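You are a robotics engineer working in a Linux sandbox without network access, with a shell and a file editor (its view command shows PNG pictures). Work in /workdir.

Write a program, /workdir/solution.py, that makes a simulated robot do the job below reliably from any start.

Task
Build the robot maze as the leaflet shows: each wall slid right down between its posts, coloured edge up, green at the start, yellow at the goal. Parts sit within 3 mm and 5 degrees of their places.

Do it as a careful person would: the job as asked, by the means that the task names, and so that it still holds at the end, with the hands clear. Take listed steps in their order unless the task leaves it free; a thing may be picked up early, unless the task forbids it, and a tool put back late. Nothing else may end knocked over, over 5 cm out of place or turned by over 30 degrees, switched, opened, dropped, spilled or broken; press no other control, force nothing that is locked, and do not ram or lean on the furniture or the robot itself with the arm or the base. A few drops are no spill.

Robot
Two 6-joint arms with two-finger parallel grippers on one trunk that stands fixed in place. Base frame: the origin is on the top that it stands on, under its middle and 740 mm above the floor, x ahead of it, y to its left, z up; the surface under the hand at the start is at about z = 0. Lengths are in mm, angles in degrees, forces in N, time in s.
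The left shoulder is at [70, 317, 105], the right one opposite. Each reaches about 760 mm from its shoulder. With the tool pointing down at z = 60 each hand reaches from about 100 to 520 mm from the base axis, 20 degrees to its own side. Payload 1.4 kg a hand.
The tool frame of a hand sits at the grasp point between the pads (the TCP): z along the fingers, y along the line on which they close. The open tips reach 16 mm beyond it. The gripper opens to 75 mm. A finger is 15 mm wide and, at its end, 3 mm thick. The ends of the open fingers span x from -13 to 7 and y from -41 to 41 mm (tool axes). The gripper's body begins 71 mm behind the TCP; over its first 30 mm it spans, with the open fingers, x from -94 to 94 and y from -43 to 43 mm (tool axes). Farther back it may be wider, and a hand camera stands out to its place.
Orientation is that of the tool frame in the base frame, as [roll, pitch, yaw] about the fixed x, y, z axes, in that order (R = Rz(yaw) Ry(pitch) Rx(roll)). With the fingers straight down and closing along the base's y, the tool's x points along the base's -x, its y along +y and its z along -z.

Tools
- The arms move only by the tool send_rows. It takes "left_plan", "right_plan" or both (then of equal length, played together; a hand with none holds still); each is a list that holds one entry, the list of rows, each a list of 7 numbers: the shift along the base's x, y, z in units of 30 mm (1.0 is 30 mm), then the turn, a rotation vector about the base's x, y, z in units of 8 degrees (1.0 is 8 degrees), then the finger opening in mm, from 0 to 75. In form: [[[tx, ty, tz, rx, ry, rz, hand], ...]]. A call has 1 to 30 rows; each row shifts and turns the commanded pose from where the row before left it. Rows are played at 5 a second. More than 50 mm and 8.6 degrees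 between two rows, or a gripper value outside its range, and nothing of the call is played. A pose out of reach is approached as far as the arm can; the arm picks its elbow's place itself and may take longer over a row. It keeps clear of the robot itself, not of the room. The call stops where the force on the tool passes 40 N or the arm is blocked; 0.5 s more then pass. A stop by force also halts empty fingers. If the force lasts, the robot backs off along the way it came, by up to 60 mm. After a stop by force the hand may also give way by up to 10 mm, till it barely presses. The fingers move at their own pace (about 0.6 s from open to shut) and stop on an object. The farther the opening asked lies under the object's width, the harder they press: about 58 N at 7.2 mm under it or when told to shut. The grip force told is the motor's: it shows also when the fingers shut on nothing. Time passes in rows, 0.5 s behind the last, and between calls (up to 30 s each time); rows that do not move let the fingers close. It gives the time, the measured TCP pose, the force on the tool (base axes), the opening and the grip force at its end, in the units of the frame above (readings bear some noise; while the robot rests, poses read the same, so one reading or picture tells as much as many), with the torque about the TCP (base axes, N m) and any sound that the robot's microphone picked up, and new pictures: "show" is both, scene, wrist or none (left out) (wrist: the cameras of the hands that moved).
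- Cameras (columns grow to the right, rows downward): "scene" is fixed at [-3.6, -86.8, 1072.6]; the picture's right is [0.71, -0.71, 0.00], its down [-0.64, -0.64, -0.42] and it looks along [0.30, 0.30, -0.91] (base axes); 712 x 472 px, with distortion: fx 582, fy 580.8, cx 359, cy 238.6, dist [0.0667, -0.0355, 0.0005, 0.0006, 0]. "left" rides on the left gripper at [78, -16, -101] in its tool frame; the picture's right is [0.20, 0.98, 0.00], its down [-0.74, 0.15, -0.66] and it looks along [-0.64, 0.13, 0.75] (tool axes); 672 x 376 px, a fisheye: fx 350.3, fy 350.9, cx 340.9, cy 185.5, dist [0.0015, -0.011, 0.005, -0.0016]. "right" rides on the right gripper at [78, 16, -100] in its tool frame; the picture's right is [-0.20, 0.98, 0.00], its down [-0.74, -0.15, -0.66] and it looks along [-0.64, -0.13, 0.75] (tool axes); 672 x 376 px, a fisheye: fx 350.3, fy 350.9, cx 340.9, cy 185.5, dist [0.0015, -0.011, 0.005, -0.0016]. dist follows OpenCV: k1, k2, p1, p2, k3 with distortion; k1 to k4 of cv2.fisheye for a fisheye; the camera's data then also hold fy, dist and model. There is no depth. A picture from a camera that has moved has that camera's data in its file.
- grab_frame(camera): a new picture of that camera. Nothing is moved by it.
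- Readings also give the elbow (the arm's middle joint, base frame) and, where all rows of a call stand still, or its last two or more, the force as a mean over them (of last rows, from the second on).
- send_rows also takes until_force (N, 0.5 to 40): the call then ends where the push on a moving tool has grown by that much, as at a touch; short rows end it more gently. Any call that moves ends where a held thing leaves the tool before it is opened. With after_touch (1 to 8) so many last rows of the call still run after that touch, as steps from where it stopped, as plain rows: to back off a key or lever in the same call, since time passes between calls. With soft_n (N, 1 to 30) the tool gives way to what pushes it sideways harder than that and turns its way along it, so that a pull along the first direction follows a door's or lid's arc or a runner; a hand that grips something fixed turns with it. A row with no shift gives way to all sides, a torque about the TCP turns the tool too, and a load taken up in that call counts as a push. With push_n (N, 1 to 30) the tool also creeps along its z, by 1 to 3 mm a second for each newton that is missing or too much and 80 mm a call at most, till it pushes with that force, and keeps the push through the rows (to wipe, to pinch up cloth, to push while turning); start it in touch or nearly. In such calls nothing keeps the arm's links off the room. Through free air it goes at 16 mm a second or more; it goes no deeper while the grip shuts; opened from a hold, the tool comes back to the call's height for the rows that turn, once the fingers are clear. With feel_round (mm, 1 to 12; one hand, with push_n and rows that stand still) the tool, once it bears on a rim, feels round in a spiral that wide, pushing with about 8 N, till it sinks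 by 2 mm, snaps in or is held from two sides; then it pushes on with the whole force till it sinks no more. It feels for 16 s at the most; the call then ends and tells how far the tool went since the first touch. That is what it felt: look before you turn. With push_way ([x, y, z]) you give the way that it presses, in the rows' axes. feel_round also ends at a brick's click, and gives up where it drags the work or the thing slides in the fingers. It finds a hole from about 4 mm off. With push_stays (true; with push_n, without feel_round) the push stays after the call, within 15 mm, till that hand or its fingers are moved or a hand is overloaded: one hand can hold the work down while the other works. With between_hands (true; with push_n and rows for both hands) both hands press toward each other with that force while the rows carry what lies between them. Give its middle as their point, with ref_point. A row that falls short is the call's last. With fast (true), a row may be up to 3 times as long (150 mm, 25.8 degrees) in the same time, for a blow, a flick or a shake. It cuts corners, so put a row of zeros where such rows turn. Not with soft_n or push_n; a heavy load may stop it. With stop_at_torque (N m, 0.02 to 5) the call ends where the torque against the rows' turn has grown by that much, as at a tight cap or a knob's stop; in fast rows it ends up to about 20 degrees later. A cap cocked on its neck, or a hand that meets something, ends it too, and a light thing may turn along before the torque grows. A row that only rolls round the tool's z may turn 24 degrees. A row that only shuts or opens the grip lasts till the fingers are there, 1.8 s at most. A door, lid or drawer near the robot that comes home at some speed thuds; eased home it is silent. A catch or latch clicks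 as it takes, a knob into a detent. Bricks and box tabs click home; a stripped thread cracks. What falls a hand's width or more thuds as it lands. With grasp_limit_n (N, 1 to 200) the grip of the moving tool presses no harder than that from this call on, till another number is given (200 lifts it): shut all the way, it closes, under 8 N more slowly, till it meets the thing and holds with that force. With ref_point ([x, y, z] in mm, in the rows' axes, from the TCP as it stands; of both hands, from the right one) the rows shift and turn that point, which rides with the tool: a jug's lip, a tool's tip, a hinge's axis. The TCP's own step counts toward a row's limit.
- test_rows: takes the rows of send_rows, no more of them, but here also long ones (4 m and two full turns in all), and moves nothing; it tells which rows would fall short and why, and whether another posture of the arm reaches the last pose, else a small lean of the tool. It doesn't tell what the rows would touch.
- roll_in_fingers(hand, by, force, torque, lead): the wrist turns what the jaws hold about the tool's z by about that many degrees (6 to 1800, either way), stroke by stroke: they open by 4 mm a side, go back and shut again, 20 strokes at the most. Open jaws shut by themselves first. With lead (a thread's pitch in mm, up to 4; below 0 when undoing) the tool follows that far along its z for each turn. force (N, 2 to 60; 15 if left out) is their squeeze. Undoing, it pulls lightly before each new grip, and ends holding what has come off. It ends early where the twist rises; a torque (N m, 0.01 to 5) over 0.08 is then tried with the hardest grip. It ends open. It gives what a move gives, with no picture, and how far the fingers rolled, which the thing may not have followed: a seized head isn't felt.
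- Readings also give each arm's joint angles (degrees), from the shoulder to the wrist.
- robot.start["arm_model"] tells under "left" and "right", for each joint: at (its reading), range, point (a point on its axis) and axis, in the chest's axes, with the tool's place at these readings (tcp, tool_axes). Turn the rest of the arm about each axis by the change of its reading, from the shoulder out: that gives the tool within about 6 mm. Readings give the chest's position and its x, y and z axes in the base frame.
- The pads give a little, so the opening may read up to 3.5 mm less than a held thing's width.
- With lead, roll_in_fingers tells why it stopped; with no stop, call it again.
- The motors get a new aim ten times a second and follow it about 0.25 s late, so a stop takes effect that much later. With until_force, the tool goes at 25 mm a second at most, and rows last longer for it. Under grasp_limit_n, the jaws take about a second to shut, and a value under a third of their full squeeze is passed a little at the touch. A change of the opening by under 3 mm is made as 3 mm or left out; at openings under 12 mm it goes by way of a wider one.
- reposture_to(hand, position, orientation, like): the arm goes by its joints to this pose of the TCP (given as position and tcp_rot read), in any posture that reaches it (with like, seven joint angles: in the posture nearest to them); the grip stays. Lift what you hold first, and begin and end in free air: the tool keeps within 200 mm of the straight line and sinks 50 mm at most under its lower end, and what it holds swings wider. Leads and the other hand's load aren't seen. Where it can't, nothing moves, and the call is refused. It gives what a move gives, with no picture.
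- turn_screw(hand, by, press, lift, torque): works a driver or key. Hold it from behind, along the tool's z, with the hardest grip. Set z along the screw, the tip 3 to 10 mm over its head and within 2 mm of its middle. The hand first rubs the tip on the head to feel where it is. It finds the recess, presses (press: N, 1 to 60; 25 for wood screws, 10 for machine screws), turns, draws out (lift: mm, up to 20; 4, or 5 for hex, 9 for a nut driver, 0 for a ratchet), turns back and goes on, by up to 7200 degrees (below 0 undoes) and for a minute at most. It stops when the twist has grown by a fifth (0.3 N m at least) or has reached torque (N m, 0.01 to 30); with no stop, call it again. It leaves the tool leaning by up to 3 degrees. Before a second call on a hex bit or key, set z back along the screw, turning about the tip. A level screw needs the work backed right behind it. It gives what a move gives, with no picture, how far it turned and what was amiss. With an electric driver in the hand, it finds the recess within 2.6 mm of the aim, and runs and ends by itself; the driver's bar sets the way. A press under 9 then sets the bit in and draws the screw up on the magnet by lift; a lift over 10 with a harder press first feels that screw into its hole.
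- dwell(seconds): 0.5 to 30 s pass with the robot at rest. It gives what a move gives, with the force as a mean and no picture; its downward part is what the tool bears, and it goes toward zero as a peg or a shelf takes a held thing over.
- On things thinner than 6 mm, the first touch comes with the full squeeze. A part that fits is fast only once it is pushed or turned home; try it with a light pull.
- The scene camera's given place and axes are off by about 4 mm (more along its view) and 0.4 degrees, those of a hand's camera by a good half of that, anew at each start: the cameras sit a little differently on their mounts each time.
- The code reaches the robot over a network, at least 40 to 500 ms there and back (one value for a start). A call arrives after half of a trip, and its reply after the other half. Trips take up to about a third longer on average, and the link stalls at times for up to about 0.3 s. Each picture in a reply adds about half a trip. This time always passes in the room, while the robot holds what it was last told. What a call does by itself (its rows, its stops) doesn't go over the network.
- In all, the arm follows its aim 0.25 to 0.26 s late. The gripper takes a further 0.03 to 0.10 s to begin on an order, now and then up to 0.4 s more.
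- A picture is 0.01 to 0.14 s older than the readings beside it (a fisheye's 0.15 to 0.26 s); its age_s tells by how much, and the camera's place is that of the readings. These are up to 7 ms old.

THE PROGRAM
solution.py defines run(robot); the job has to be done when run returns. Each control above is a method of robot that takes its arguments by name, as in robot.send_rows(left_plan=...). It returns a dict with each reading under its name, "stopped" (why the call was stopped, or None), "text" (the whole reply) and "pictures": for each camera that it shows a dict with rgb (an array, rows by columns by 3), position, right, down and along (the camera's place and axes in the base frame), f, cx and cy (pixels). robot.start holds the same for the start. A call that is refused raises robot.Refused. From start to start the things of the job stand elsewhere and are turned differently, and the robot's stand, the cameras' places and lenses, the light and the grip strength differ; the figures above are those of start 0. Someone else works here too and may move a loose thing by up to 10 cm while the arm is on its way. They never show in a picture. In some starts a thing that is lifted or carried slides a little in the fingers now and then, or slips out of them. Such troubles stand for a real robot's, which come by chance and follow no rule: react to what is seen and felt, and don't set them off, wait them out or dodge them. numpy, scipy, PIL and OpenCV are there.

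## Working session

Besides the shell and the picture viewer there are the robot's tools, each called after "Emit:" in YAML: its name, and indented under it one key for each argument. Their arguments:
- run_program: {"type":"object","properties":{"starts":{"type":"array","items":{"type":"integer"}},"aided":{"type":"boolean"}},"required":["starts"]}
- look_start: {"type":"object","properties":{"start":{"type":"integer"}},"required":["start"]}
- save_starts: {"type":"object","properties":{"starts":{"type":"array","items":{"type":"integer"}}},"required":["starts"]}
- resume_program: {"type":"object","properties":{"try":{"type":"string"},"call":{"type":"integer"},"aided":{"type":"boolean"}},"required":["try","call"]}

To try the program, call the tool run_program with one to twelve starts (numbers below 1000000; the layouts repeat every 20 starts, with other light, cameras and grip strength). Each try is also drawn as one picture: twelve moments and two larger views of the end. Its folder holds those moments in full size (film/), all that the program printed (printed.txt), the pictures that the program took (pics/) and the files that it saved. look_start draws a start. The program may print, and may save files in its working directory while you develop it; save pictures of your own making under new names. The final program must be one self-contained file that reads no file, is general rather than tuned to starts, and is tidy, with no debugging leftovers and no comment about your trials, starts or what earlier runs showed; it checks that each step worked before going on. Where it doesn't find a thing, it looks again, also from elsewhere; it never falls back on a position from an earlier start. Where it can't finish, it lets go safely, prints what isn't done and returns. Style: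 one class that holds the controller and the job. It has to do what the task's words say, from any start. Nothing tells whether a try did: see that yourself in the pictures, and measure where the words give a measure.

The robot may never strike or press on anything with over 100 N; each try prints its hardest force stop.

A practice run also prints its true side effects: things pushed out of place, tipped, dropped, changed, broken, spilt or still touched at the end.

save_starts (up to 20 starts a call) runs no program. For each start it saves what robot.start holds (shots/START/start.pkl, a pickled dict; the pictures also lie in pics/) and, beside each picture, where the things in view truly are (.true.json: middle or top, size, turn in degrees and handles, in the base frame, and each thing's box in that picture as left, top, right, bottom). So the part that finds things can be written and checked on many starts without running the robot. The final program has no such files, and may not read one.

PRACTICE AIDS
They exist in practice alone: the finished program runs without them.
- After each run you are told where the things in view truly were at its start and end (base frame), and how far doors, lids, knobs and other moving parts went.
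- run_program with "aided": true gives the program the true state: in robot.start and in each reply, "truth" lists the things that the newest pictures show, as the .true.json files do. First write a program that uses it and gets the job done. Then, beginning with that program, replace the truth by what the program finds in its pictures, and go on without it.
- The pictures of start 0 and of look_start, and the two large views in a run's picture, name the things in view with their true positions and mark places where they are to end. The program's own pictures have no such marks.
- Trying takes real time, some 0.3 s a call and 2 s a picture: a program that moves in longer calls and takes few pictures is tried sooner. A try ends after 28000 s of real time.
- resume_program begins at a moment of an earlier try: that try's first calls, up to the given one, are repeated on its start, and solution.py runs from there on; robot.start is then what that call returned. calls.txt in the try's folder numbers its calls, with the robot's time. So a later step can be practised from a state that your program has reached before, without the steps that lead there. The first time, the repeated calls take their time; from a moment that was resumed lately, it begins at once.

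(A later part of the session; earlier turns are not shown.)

View /workdir/runs/003_start1/film.png

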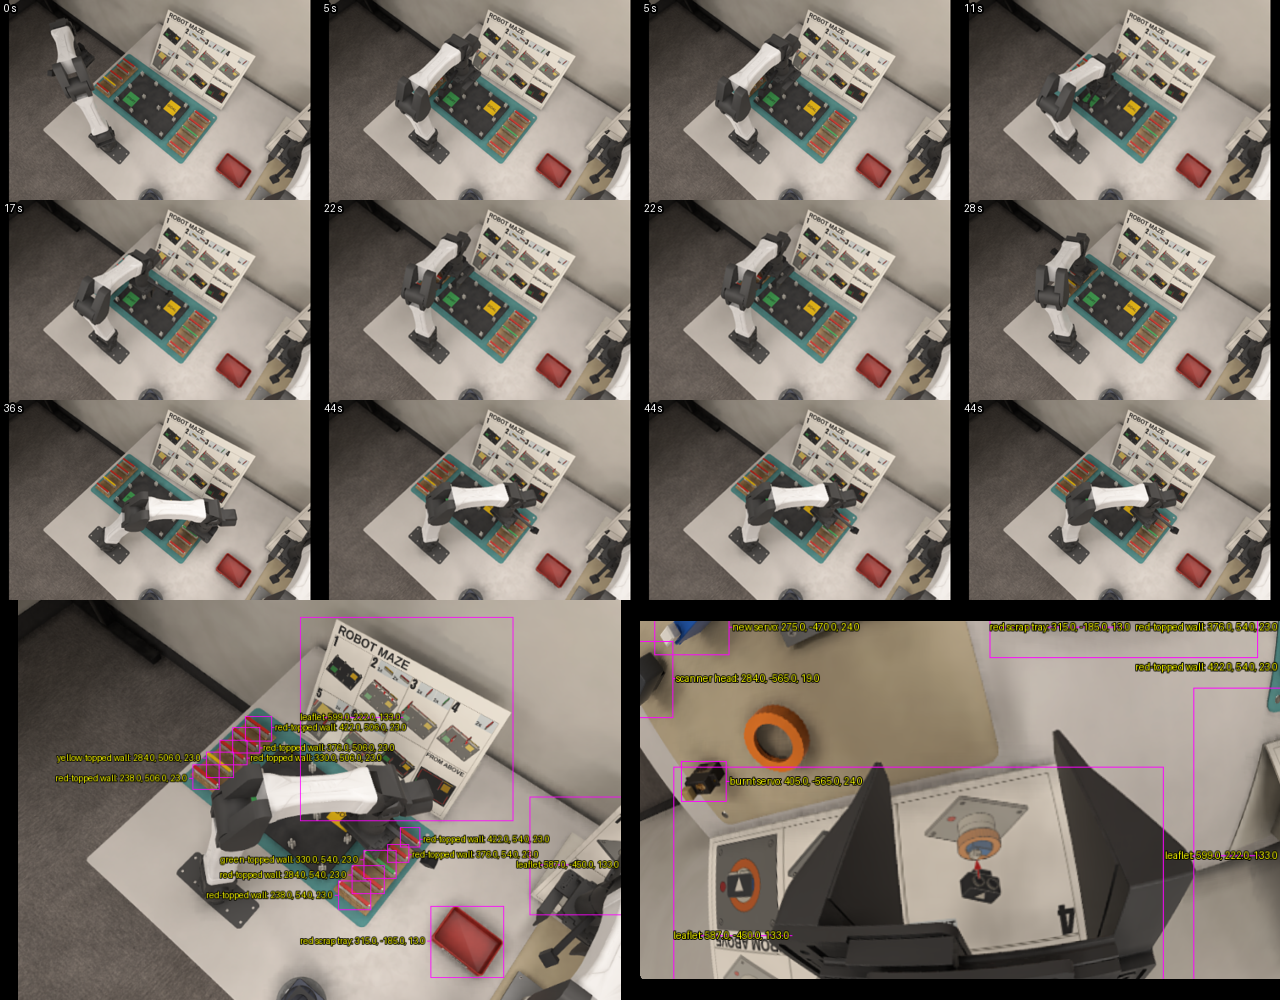

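```bash
cd /workdir; cat > mont.py <<'EOF'
import sys, cv2, numpy as np
def mont(files, out, cols=2, scale=1.0, crop=None):
    ims=[]
    for f in files:
        im=cv2.imread(f) if isinstance(f,str) else f
        if crop: im=im[crop[1]:crop[3],crop[0]:crop[2]]
        im=cv2.resize(im,None,fx=scale,fy=scale,interpolation=cv2.INTER_CUBIC if scale>=1 else cv2.INTER_AREA)
        if isinstance(f,str): cv2.putText(im,f.split('/')[-1],(3,14),0,0.5,(0,255,255),1)
        ims.append(im)
    H=max(i.shape[0] for i in ims); W=max(i.shape[1] for i in ims)
    ims=[cv2.copyMakeBorder(i,0,H-i.shape[0],0,W-i.shape[1],0) for i in ims]
    while len(ims)%cols: ims.append(np.zeros_like(ims[0]))
    cv2.imwrite(out,np.vstack([np.hstack(ims[i:i+cols]) for i in range(0,len(ims),cols)]))
if __name__=='__main__':
    mont(sys.argv[4:],sys.argv[1],int(sys.argv[2]),float(sys.argv[3]))
EOF
P=runs/003_start1/pics; python3 mont.py tmp/a.png 2 1 $P/002_left.png $P/003_left.png $P/004_left.png $P/005_left.png $P/007_left.png $P/008_left.png; python3 mont.py tmp/b.png 2 1 $P/010_left.png $P/011_left.png $P/013_left.png $P/014_left.png $P/016_left.png $P/017_left.png
```

```text
(no output)
```

View /workdir/tmp/a.png

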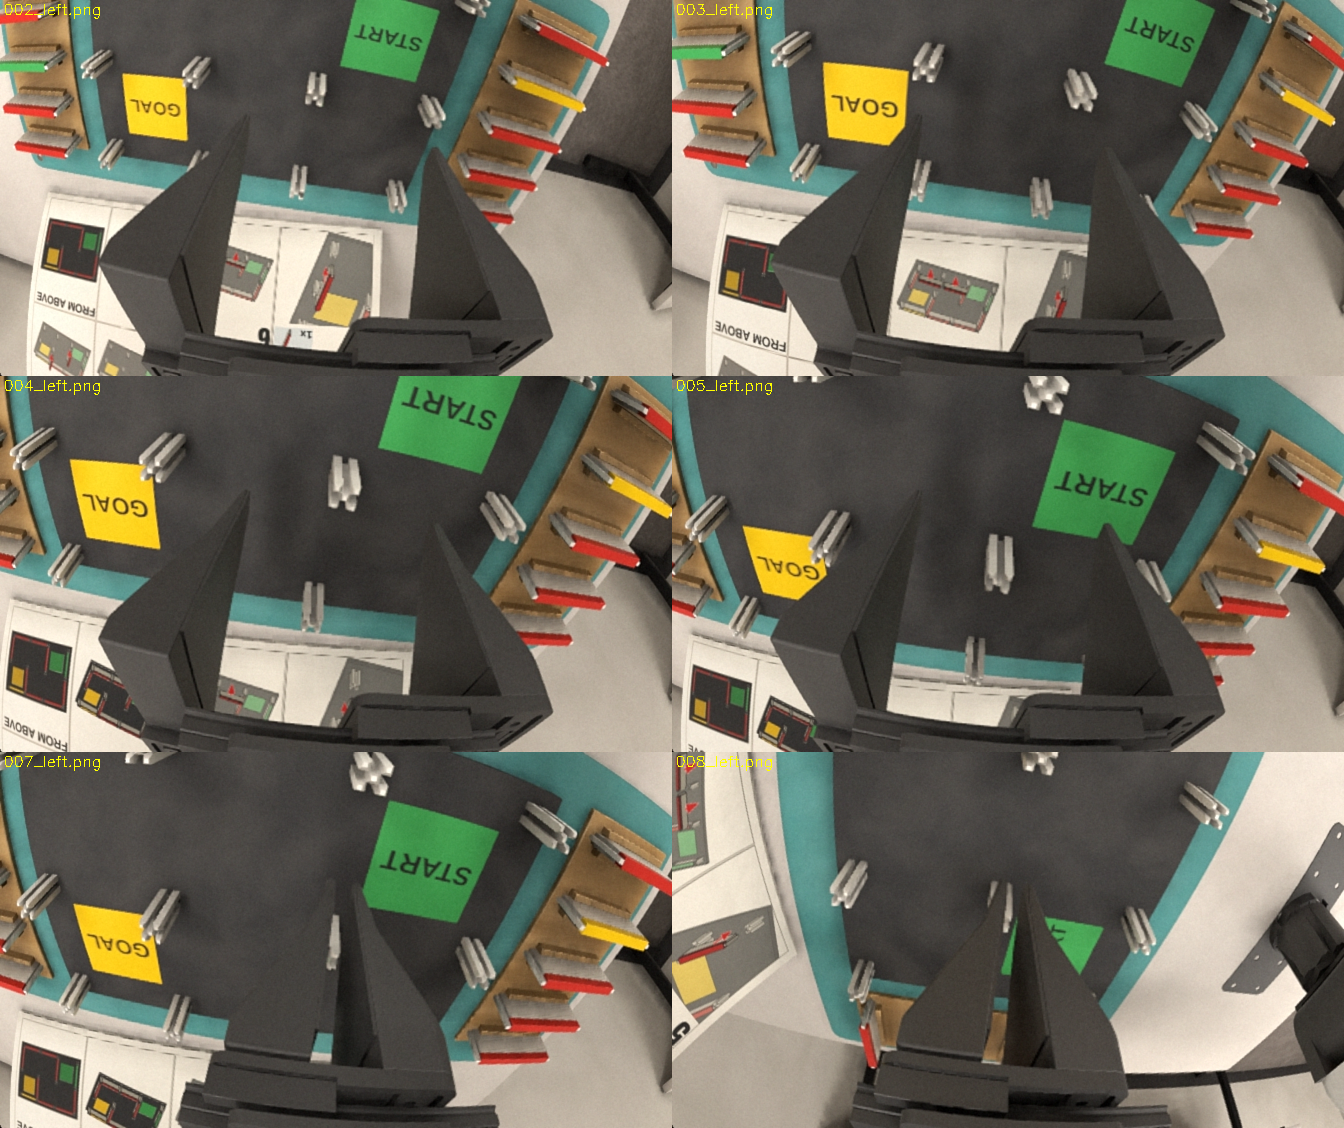

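View /workdir/tmp/b.png

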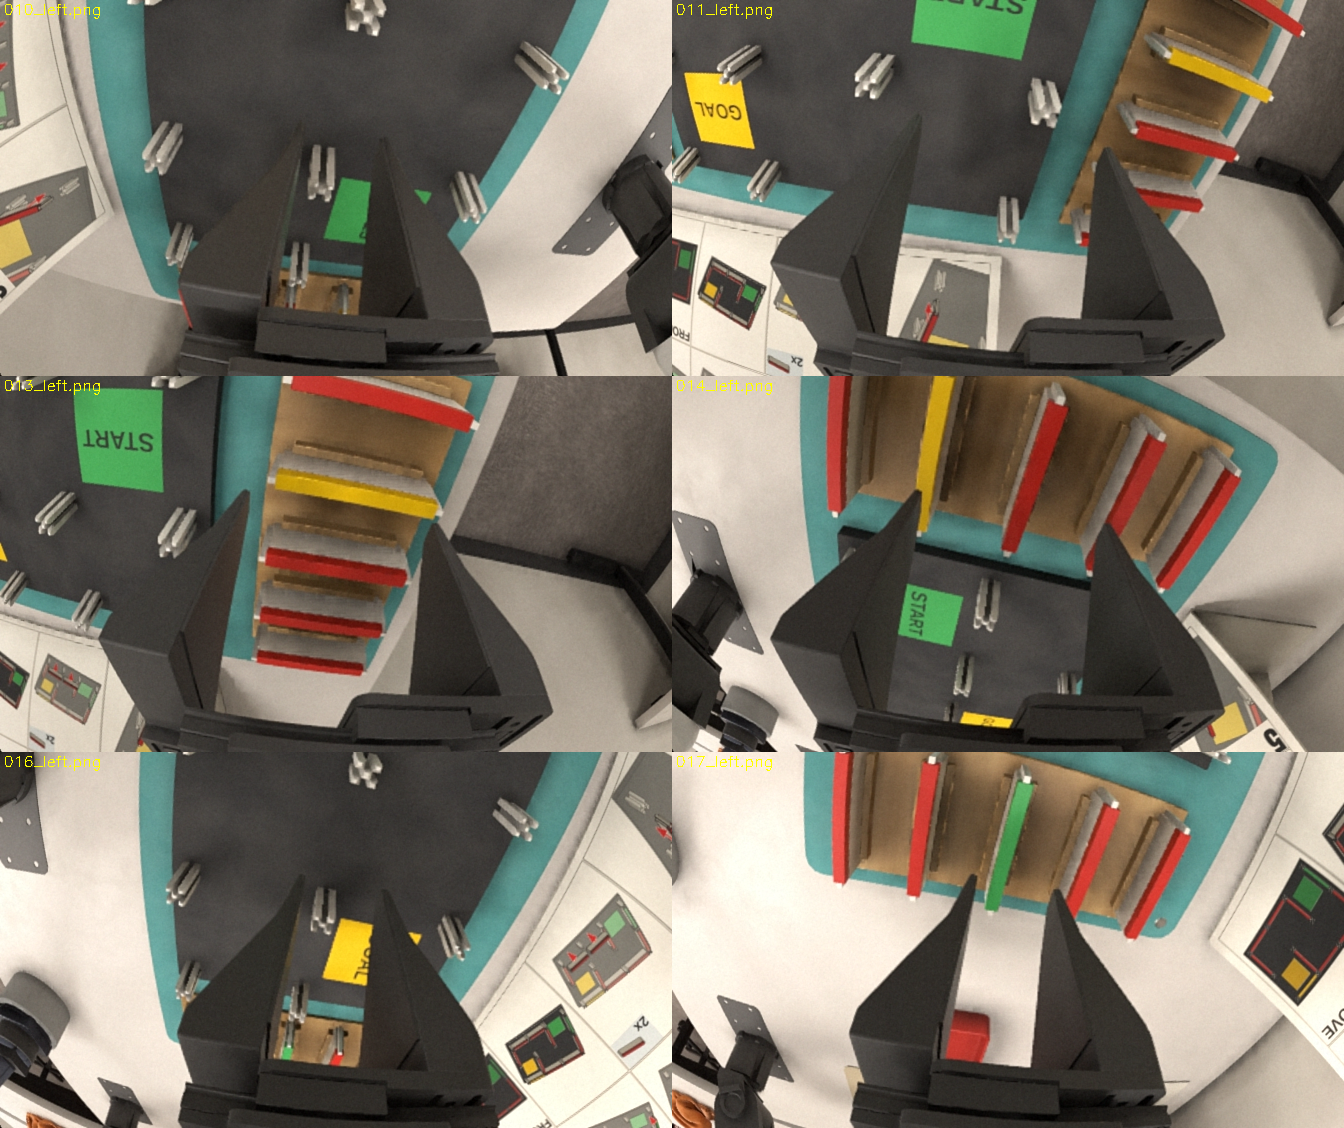

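```bash
cd /workdir; python3 -c "
from mont import *
P='runs/003_start1/pics/'
def c(n,x,y,r=40): 
    im=cv2.imread(P+n+'_left.png'); im=cv2.copyMakeBorder(im,r,r,r,r,0); return im[y:y+2*r,x:x+2*r]
mont([c('005',375,20),c('007',372,20),c('010',366,15),c('004',345,108),c('005',328,187),c('010',542,65),c('014',380,30),c('014',475,60),c('014',545,90),c('013',430,125),c('013',280,100),c('014',340,165)],'tmp/a.png',4,4.5)
"
```

```text
(no output)
```

View /workdir/tmp/a.png

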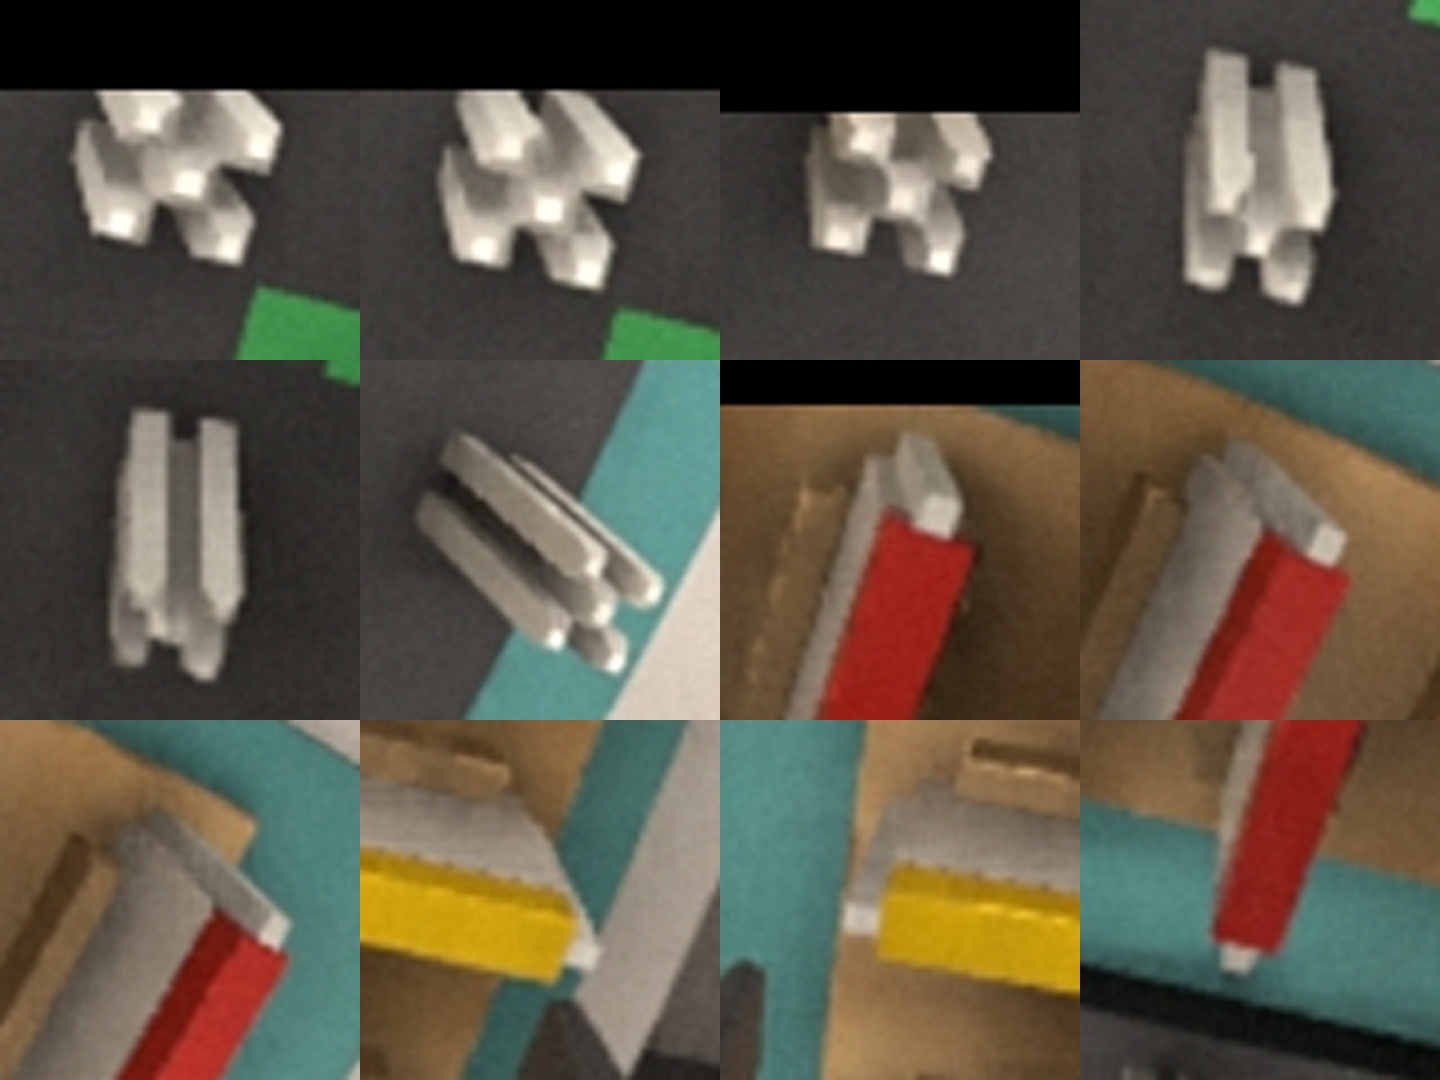

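```bash
cd /workdir; cat > geo.py <<'EOF'
import numpy as np, cv2, json, pickle
from scipy.spatial.transform import Rotation as Rot
def project(pic, Pc):
    x,y,z=Pc[...,0],Pc[...,1],Pc[...,2]
    k=pic['dist']
    if pic['model']=='fisheye':
        r=np.hypot(x,y)+1e-12; t=np.arctan2(r,z); t2=t*t
        s=t*(1+t2*(k[0]+t2*(k[1]+t2*(k[2]+t2*k[3]))))/r
        u,v=x*s,y*s
    else:
        x=x/z;y=y/z;r2=x*x+y*y
        s=1+r2*(k[0]+r2*(k[1]+r2*k[4]))
        u=x*s+2*k[2]*x*y+k[3]*(r2+2*x*x); v=y*s+k[2]*(r2+2*y*y)+2*k[3]*x*y
    return np.stack([pic['f']*u+pic['cx'],pic['fy']*v+pic['cy']],-1)
def campose(pic):
    R=np.stack([pic['right'],pic['down'],pic['along']],1).astype(float)
    U,_,V=np.linalg.svd(R); T=np.eye(4); T[:3,:3]=U@V; T[:3,3]=pic['position']; return T
def toolpose(r,h='left'):
    T=np.eye(4); T[:3,:3]=Rot.from_euler('xyz',r[h+'_tcp_rot'],degrees=True).as_matrix(); T[:3,3]=r[h+'_position']; return T
def tf(T,P): return P@T[:3,:3].T+T[:3,3]
inv=np.linalg.inv
def vec2T(v):
    T=np.eye(4); T[:3,:3]=Rot.from_rotvec(np.radians(v[3:])).as_matrix(); T[:3,3]=v[:3]; return T
def T2vec(T): return np.r_[T[:3,3],np.degrees(Rot.from_matrix(T[:3,:3]).as_rotvec())]
def boxedges(c,s):
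    c=np.array(c,float);h=np.array(s)/2;E=[]
    for a in range(3):
        b,d=(a+1)%3,(a+2)%3
        for i in(-1,1):
            for j in(-1,1):
                p=np.zeros(3);p[b]=i;p[d]=j;q=p.copy();p[a]=-1;q[a]=1
                E.append((c+p*h,c+q*h))
    return E
def draw(pic,T,E,sc=2,col=(255,0,255),im=None):
    if im is None: im=cv2.resize(pic['rgb'][...,::-1],None,fx=sc,fy=sc,interpolation=cv2.INTER_CUBIC)
    for p,q in E:
        n=max(2,int(np.linalg.norm(q-p)/8)+2)
        Pc=tf(inv(T),p+np.linspace(0,1,n)[:,None]*(q-p))
        if (Pc[:,2]<5).any(): continue
        uv=(project(pic,Pc)+.5)*sc-.5
        cv2.polylines(im,[np.round(uv*16).astype(np.int32)],False,col,1,cv2.LINE_AA,4)
    return im
EOF
python3 -c "
from geo import *
from mont import mont
np.set_printoptions(precision=2,suppress=True)
L=pickle.load(open('runs/003_start1/log.pkl','rb'))
E=[]
for x in (238,330,422):
    for y in (142,234,326,418): E+=boxedges((x,y,28),(14,14,36))
E+=boxedges((330,280,6),(208,300,8))
for x in range(238,423,46):
    for y in (54,506): E+=boxedges((x,y,37),(8,76,4))
ims=[]
for i in (1,3,7,10):
    p=L[i]['pictures']['left']; ims.append(draw(p,campose(p),E,1))
    print(T2vec(inv(toolpose(L[i]))@campose(p)))
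p=L[1]['pictures']['scene']; ims.append(draw(p,campose(p),E,1))
d=pickle.load(open('shots/1/start.pkl','rb'));p=d['pictures']['scene']; ims.append(draw(p,campose(p),E,1))
mont(ims,'tmp/a.png',2)
"
```

```text
[  78.17  -15.74 -101.29  -34.33  -28.02   74.77]
[  77.75  -15.43 -101.04  -34.3   -27.98   74.72]
[  77.6   -16.47 -101.05  -34.34  -27.99   74.8 ]
[  78.86  -16.33 -101.02  -34.42  -28.     74.74]
```

View /workdir/tmp/a.png

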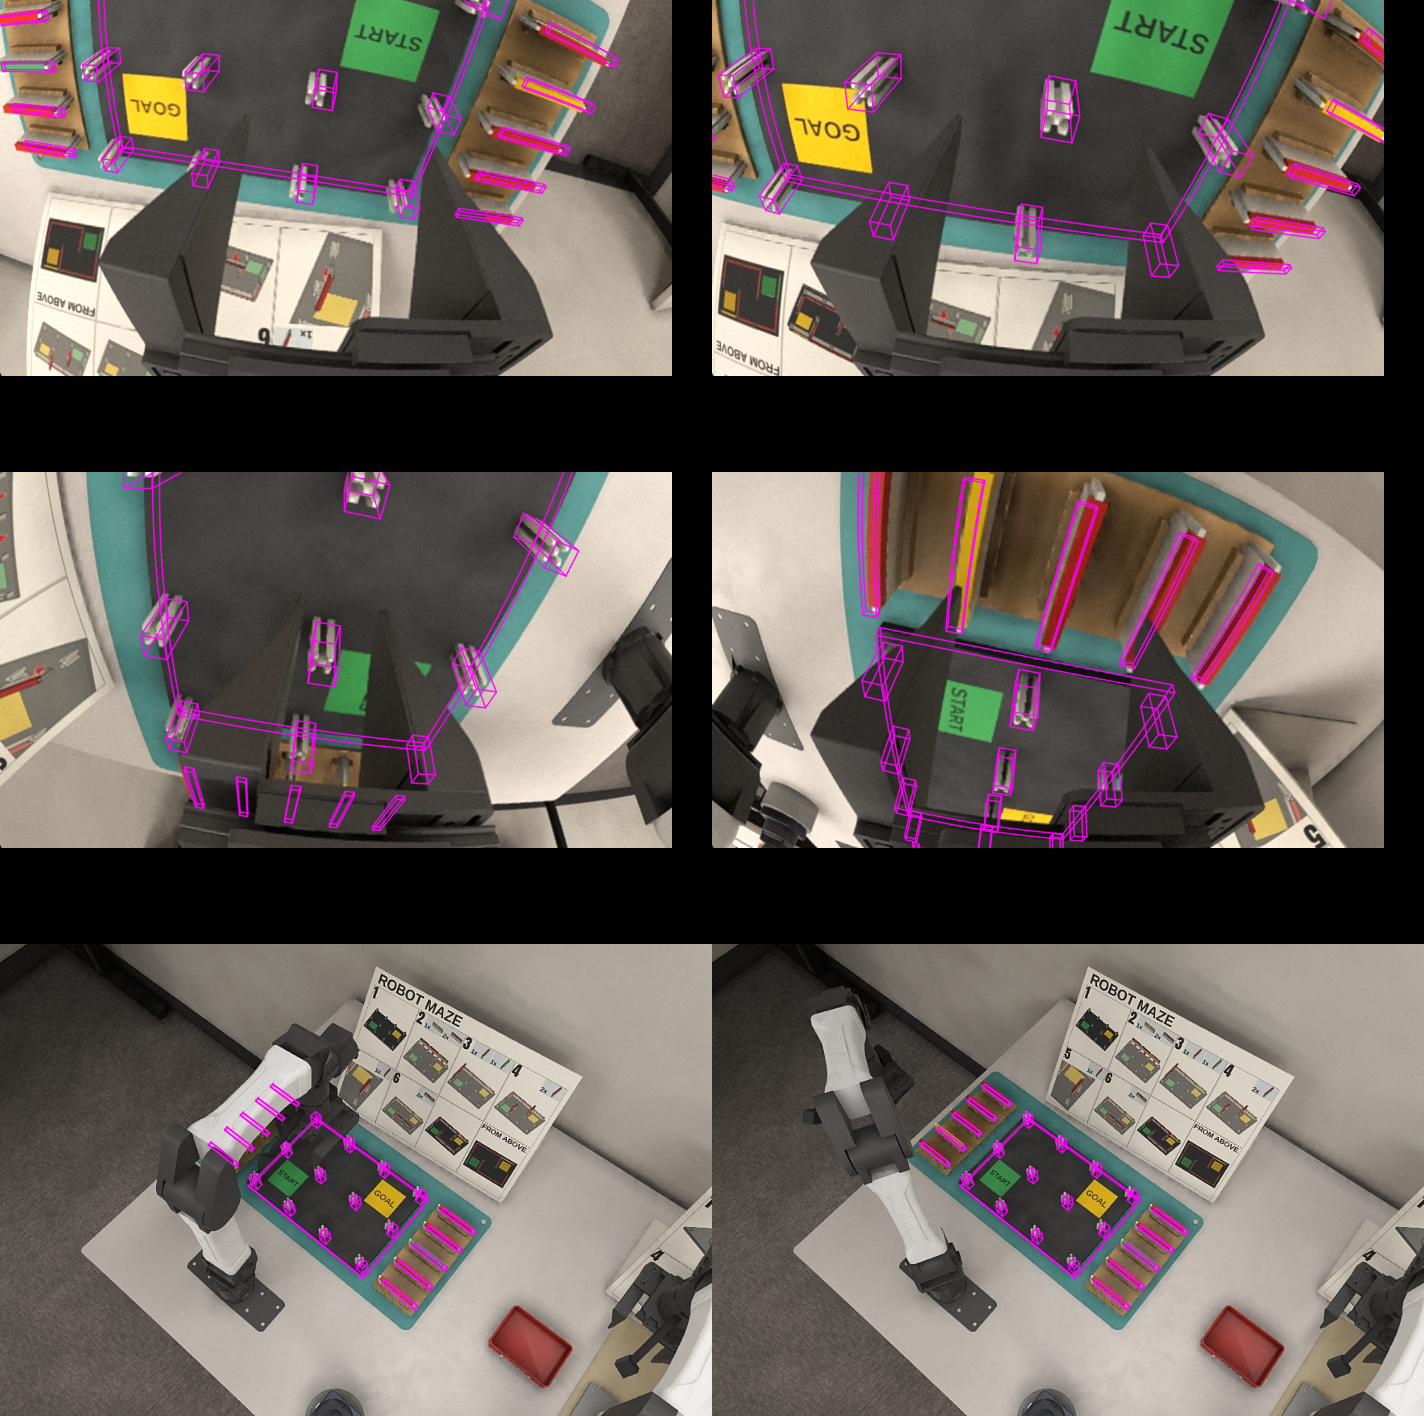

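```bash
cd /workdir; cat > solution.py <<'EOF'
import numpy as np, pickle, os, sys, time
from scipy.spatial.transform import Rotation as Rot

def pose(r):
    return np.array(r['left_position']), Rot.from_euler('xyz', r['left_tcp_rot'], degrees=True)

def down(yaw, pitch=0):
    return Rot.from_euler('z', yaw, degrees=True)*Rot.from_euler('y', pitch, degrees=True)*Rot.from_euler('xyz',[180,0,180],degrees=True)

def run(robot):
    log=[]
    p,R=pose(robot.start)
    st={'p':p,'R':R}
    def go(p,R,g=75,show='wrist',speed=30,still=2,**kw):
        p=np.array(p,float)
        d=p-st['p']; w=np.degrees((R*st['R'].inv()).as_rotvec())
        n=int(max(1,np.ceil(np.linalg.norm(d)/speed),np.ceil(np.linalg.norm(w)/8)))
        rows=[list(d/n/30)+list(w/n/8)+[g]]*n+[[0]*6+[g]]*still
        r=robot.send_rows(left_plan=[rows],show=show,**kw)
        st['p'],st['R']=p,R
        q,Q=pose(r)
        print(len(log),'t',r['time'],'cmd',p,'err',np.round(q-p,1),np.round(np.degrees((Q*R.inv()).as_rotvec()),1),r['left_force'],r['left_joint angles'],r['left_opening'],r['left_gripper_force'],r['stopped'])
        r=dict(r); r['cmd']=(p,R.as_matrix())
        log.append(r)
        return r
    go(p+[0,0,30],R,show='none')
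    go([300,330,160],down(0),show='none')
    # close views
    go([300,326,110],down(0,25),g=30)
    go([300,326,75],down(0,25),g=30)
    go([310,326,68],down(0,35),g=75)
    go([284,280,72],down(0),g=30)
    # small steps
    P=np.array([284,280,80.])
    for ax in (1,0,2):
        for s in [1]*7+[-1]*10+[1]*3:
            P=P.copy();P[ax]+=s*1.2
            go(P,down(0),g=30,show='wrist' if len(log)%2==0 else 'none')
    for i in range(3):
        r=robot.dwell(seconds=2); print(r['left_position'],r['left_tcp_rot'])
    for yaw in (1,2,3,2,1,0,-1):
        go(P,down(yaw),g=30,show='none')
    go([330,400,100],down(45),g=30)
    go([330,506,100],down(90),g=30)
    go([330,506,70],down(90),g=30)
    go([330,506,36],down(90),g=30,speed=10,until_force=15)
    go([330,506,36],down(90),g=0,still=4)
    go([330,506,100],down(90),g=0,speed=15)
    go([330,372,100],down(90),g=0)
    go([330,372,80],down(90),g=0)
    go([284,326,100],down(0),g=0)
    go([284,326,80],down(0),g=0,show='both')
    pickle.dump(log,open('log.pkl','wb'))
EOF
```

```text
(no output)
```

Emit:
run_program:
  starts: [1]
  aided: true

```text
start 1: the program ran to its end; ended at 149 s after 86 calls; force stops 0; side effects: none; picture: runs/004_start1/film.png
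truly, at the start (base frame, mm): red-topped wall middle [238.0, 506.0, 23.0], turned -90.0 degrees; red-topped wall middle [284.0, 54.0, 23.0], turned -90.0 degrees; red-topped wall middle [330.0, 506.0, 23.0], turned -90.0 degrees; red-topped wall middle [376.0, 54.0, 23.0], turned -90.0 degrees; yellow-topped wall middle [284.0, 506.0, 23.0], turned -90.0 degrees; green-topped wall middle [330.0, 54.0, 23.0], turned -90.0 degrees; red-topped wall middle [376.0, 506.0, 23.0], turned -90.0 degrees; red-topped wall middle [422.0, 506.0, 23.0], turned -90.0 degrees; red-topped wall middle [238.0, 54.0, 23.0], turned -90.0 degrees; red-topped wall middle [422.0, 54.0, 23.0], turned -90.0 degrees; red scrap tray middle [315.0, -185.0, 13.0], turned -90.0 degrees; new servo middle [275.0, -470.0, 24.0], turned -82.0 degrees; leaflet middle [587.0, -450.0, 133.0], turned -90.0 degrees; burnt servo middle [405.0, -565.0, 24.0], turned -102.0 degrees; scanner head middle [284.0, -565.0, 19.0], turned -75.0 degrees
truly, at the end (base frame, mm): red-topped wall middle [238.0, 506.0, 23.0], turned -90.0 degrees; red-topped wall middle [284.0, 54.0, 23.0], turned -90.0 degrees; red-topped wall middle [330.0, 506.0, 23.0], turned -90.0 degrees; red-topped wall middle [376.0, 54.0, 23.0], turned -90.0 degrees; yellow-topped wall middle [284.0, 506.0, 23.0], turned -90.0 degrees; green-topped wall middle [330.0, 54.0, 23.0], turned -90.0 degrees; red-topped wall middle [376.0, 506.0, 23.0], turned -90.0 degrees; red-topped wall middle [422.0, 506.0, 23.0], turned -90.0 degrees; red-topped wall middle [238.0, 54.0, 23.0], turned -90.0 degrees; red-topped wall middle [422.0, 54.0, 23.0], turned -90.0 degrees; red scrap tray middle [315.0, -185.0, 13.0], turned -90.0 degrees; new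 servo middle [275.0, -470.0, 24.0], turned -82.0 degrees; leaflet middle [587.0, -450.0, 133.0], turned -90.0 degrees; burnt servo middle [405.0, -565.0, 24.0], turned -102.0 degrees; scanner head middle [284.0, -565.0, 19.0], turned -75.0 degrees; leaflet middle [599.0, 222.0, 133.0], turned -86.0 degrees
13.1, -180.0]
66 t 115.7 cmd [284. 280.  80.] err [ 0.5  2.5 22.2] [  0.1 -13.1  -0.4] [-1.2, -0.4, -1.3] [4.3, -12.7, 0.0, 120.2, 59.5, 91.0, 4.7] 30.0 0.1 None
67 t 117.1 cmd [284. 280.  80.] err [ 0.6  2.9 22.2] [  0.3 -13.1  -0.5] [-1.7, 0.5, -0.9] [4.2, -12.7, 0.0, 120.2, 59.5, 91.2, 5.6] 30.0 0.2 None
68 t 118.6 cmd [284. 280.  80.] err [ 0.7  2.6 22.2] [  0.5 -13.1  -0.5] [-0.8, -0.6, -0.2] [4.2, -12.7, 0.0, 120.2, 59.5, 91.5, 6.6] 30.0 0.0 None
69 t 120.0 cmd [284. 280.  80.] err [ 0.7  2.4 22.2] [  0.5 -13.1   0.3] [-0.7, 1.2, -0.1] [4.3, -12.7, 0.0, 120.1, 59.5, 91.5, 6.4] 30.0 0.1 None
70 t 121.5 cmd [284. 280.  80.] err [-0.2  3.5 22.4] [  0.4 -12.9   0.5] [-1.1, -0.3, -0.9] [4.1, -12.7, 0.0, 120.1, 59.7, 91.3, 5.5] 30.0 0.0 None
71 t 123.0 cmd [284. 280.  80.] err [-0.4  4.2 22.3] [  0.4 -12.9   0.5] [-0.1, -0.2, -0.3] [4.2, -12.7, 0.0, 120.1, 59.7, 91.3, 4.5] 30.0 0.0 None
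72 t 124.5 cmd [284. 280.  80.] err [-0.6  4.5 22. ] [  0.1 -12.7   0.3] [-2.1, -0.3, -1.2] [4.1, -12.6, 0.0, 120.1, 59.8, 91.0, 3.4] 30.0 0.0 None
73 t 126.9 cmd [330. 400. 100.] err [-0.8  1.  22.1] [ 8.9 -9.5 -0.9] [-3.9, -2.2, -2.5] [-21.2, 1.1, 0.0, 103.2, 63.6, 94.8, 22.4] 30.0 0.1 None
74 t 129.5 cmd [330. 506. 100.] err [-0.6  2.7 24.1] [12.7 -0.5 -0.5] [-2.4, -2.5, -2.1] [-38.7, 13.3, 0.0, 88.8, 69.5, 99.5, 50.1] 30.0 0.1 None
75 t 131.2 cmd [330. 506.  70.] err [ 0.1  3.9 29.1] [12.9 -0.7 -0.5] [0.3, 0.4, 3.2] [-38.8, 13.4, 0.0, 94.5, 63.4, 99.5, 50.0] 30.0 0.1 None
76 t 134.0 cmd [330. 506.  36.] err [ 1.   4.1 27. ] [12.9 -0.5 -0.3] [-0.2, 0.4, 2.0] [-38.7, 14.8, 0.0, 100.8, 55.8, 99.7, 50.3] 30.0 0.0 None
77 t 136.2 cmd [330. 506.  36.] err [ 0.5  4.5 26.9] [12.8 -0.5 -0.2] [0.4, -0.2, 1.2] [-38.8, 14.8, 0.0, 100.9, 55.8, 99.6, 50.3] 0.0 41.4 None
78 t 138.7 cmd [330. 506. 100.] err [-0.1  2.9 16.6] [12.   0.6 -0.2] [-0.2, 0.3, -2.3] [-38.7, 14.6, 0.0, 88.9, 69.4, 99.7, 50.5] 0.0 41.2 None
79 t 141.1 cmd [330. 372. 100.] err [ 3.4  5.3 21.1] [12.3 -0.2 -0. ] [3.9, 2.0, 1.4] [-17.3, 1.8, 0.0, 102.4, 71.8, 101.7, 72.2] 0.0 41.6 None
80 t 142.8 cmd [330. 372.  80.] err [ 0.4  4.2 22.5] [12.1  0.2 -0.2] [2.7, 1.7, 1.5] [-17.2, 1.7, 0.0, 106.7, 68.1, 101.7, 72.3] 0.0 41.3 None
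81 t 146.6 cmd [284. 326. 100.] err [ 2.9  6.6 23. ] [  0.6 -12.9   1.2] [2.8, 1.2, 2.0] [-7.6, -11.8, 0.0, 114.8, 64.2, 89.0, -6.4] 0.0 41.0 None
82 t 148.2 cmd [284. 326.  80.] err [-0.3  6.4 22.7] [  0.4 -12.4   0.6] [3.4, 0.9, 2.4] [-7.7, -12.0, 0.0, 119.4, 60.1, 88.8, -7.0] 0.0 41.7 None
```

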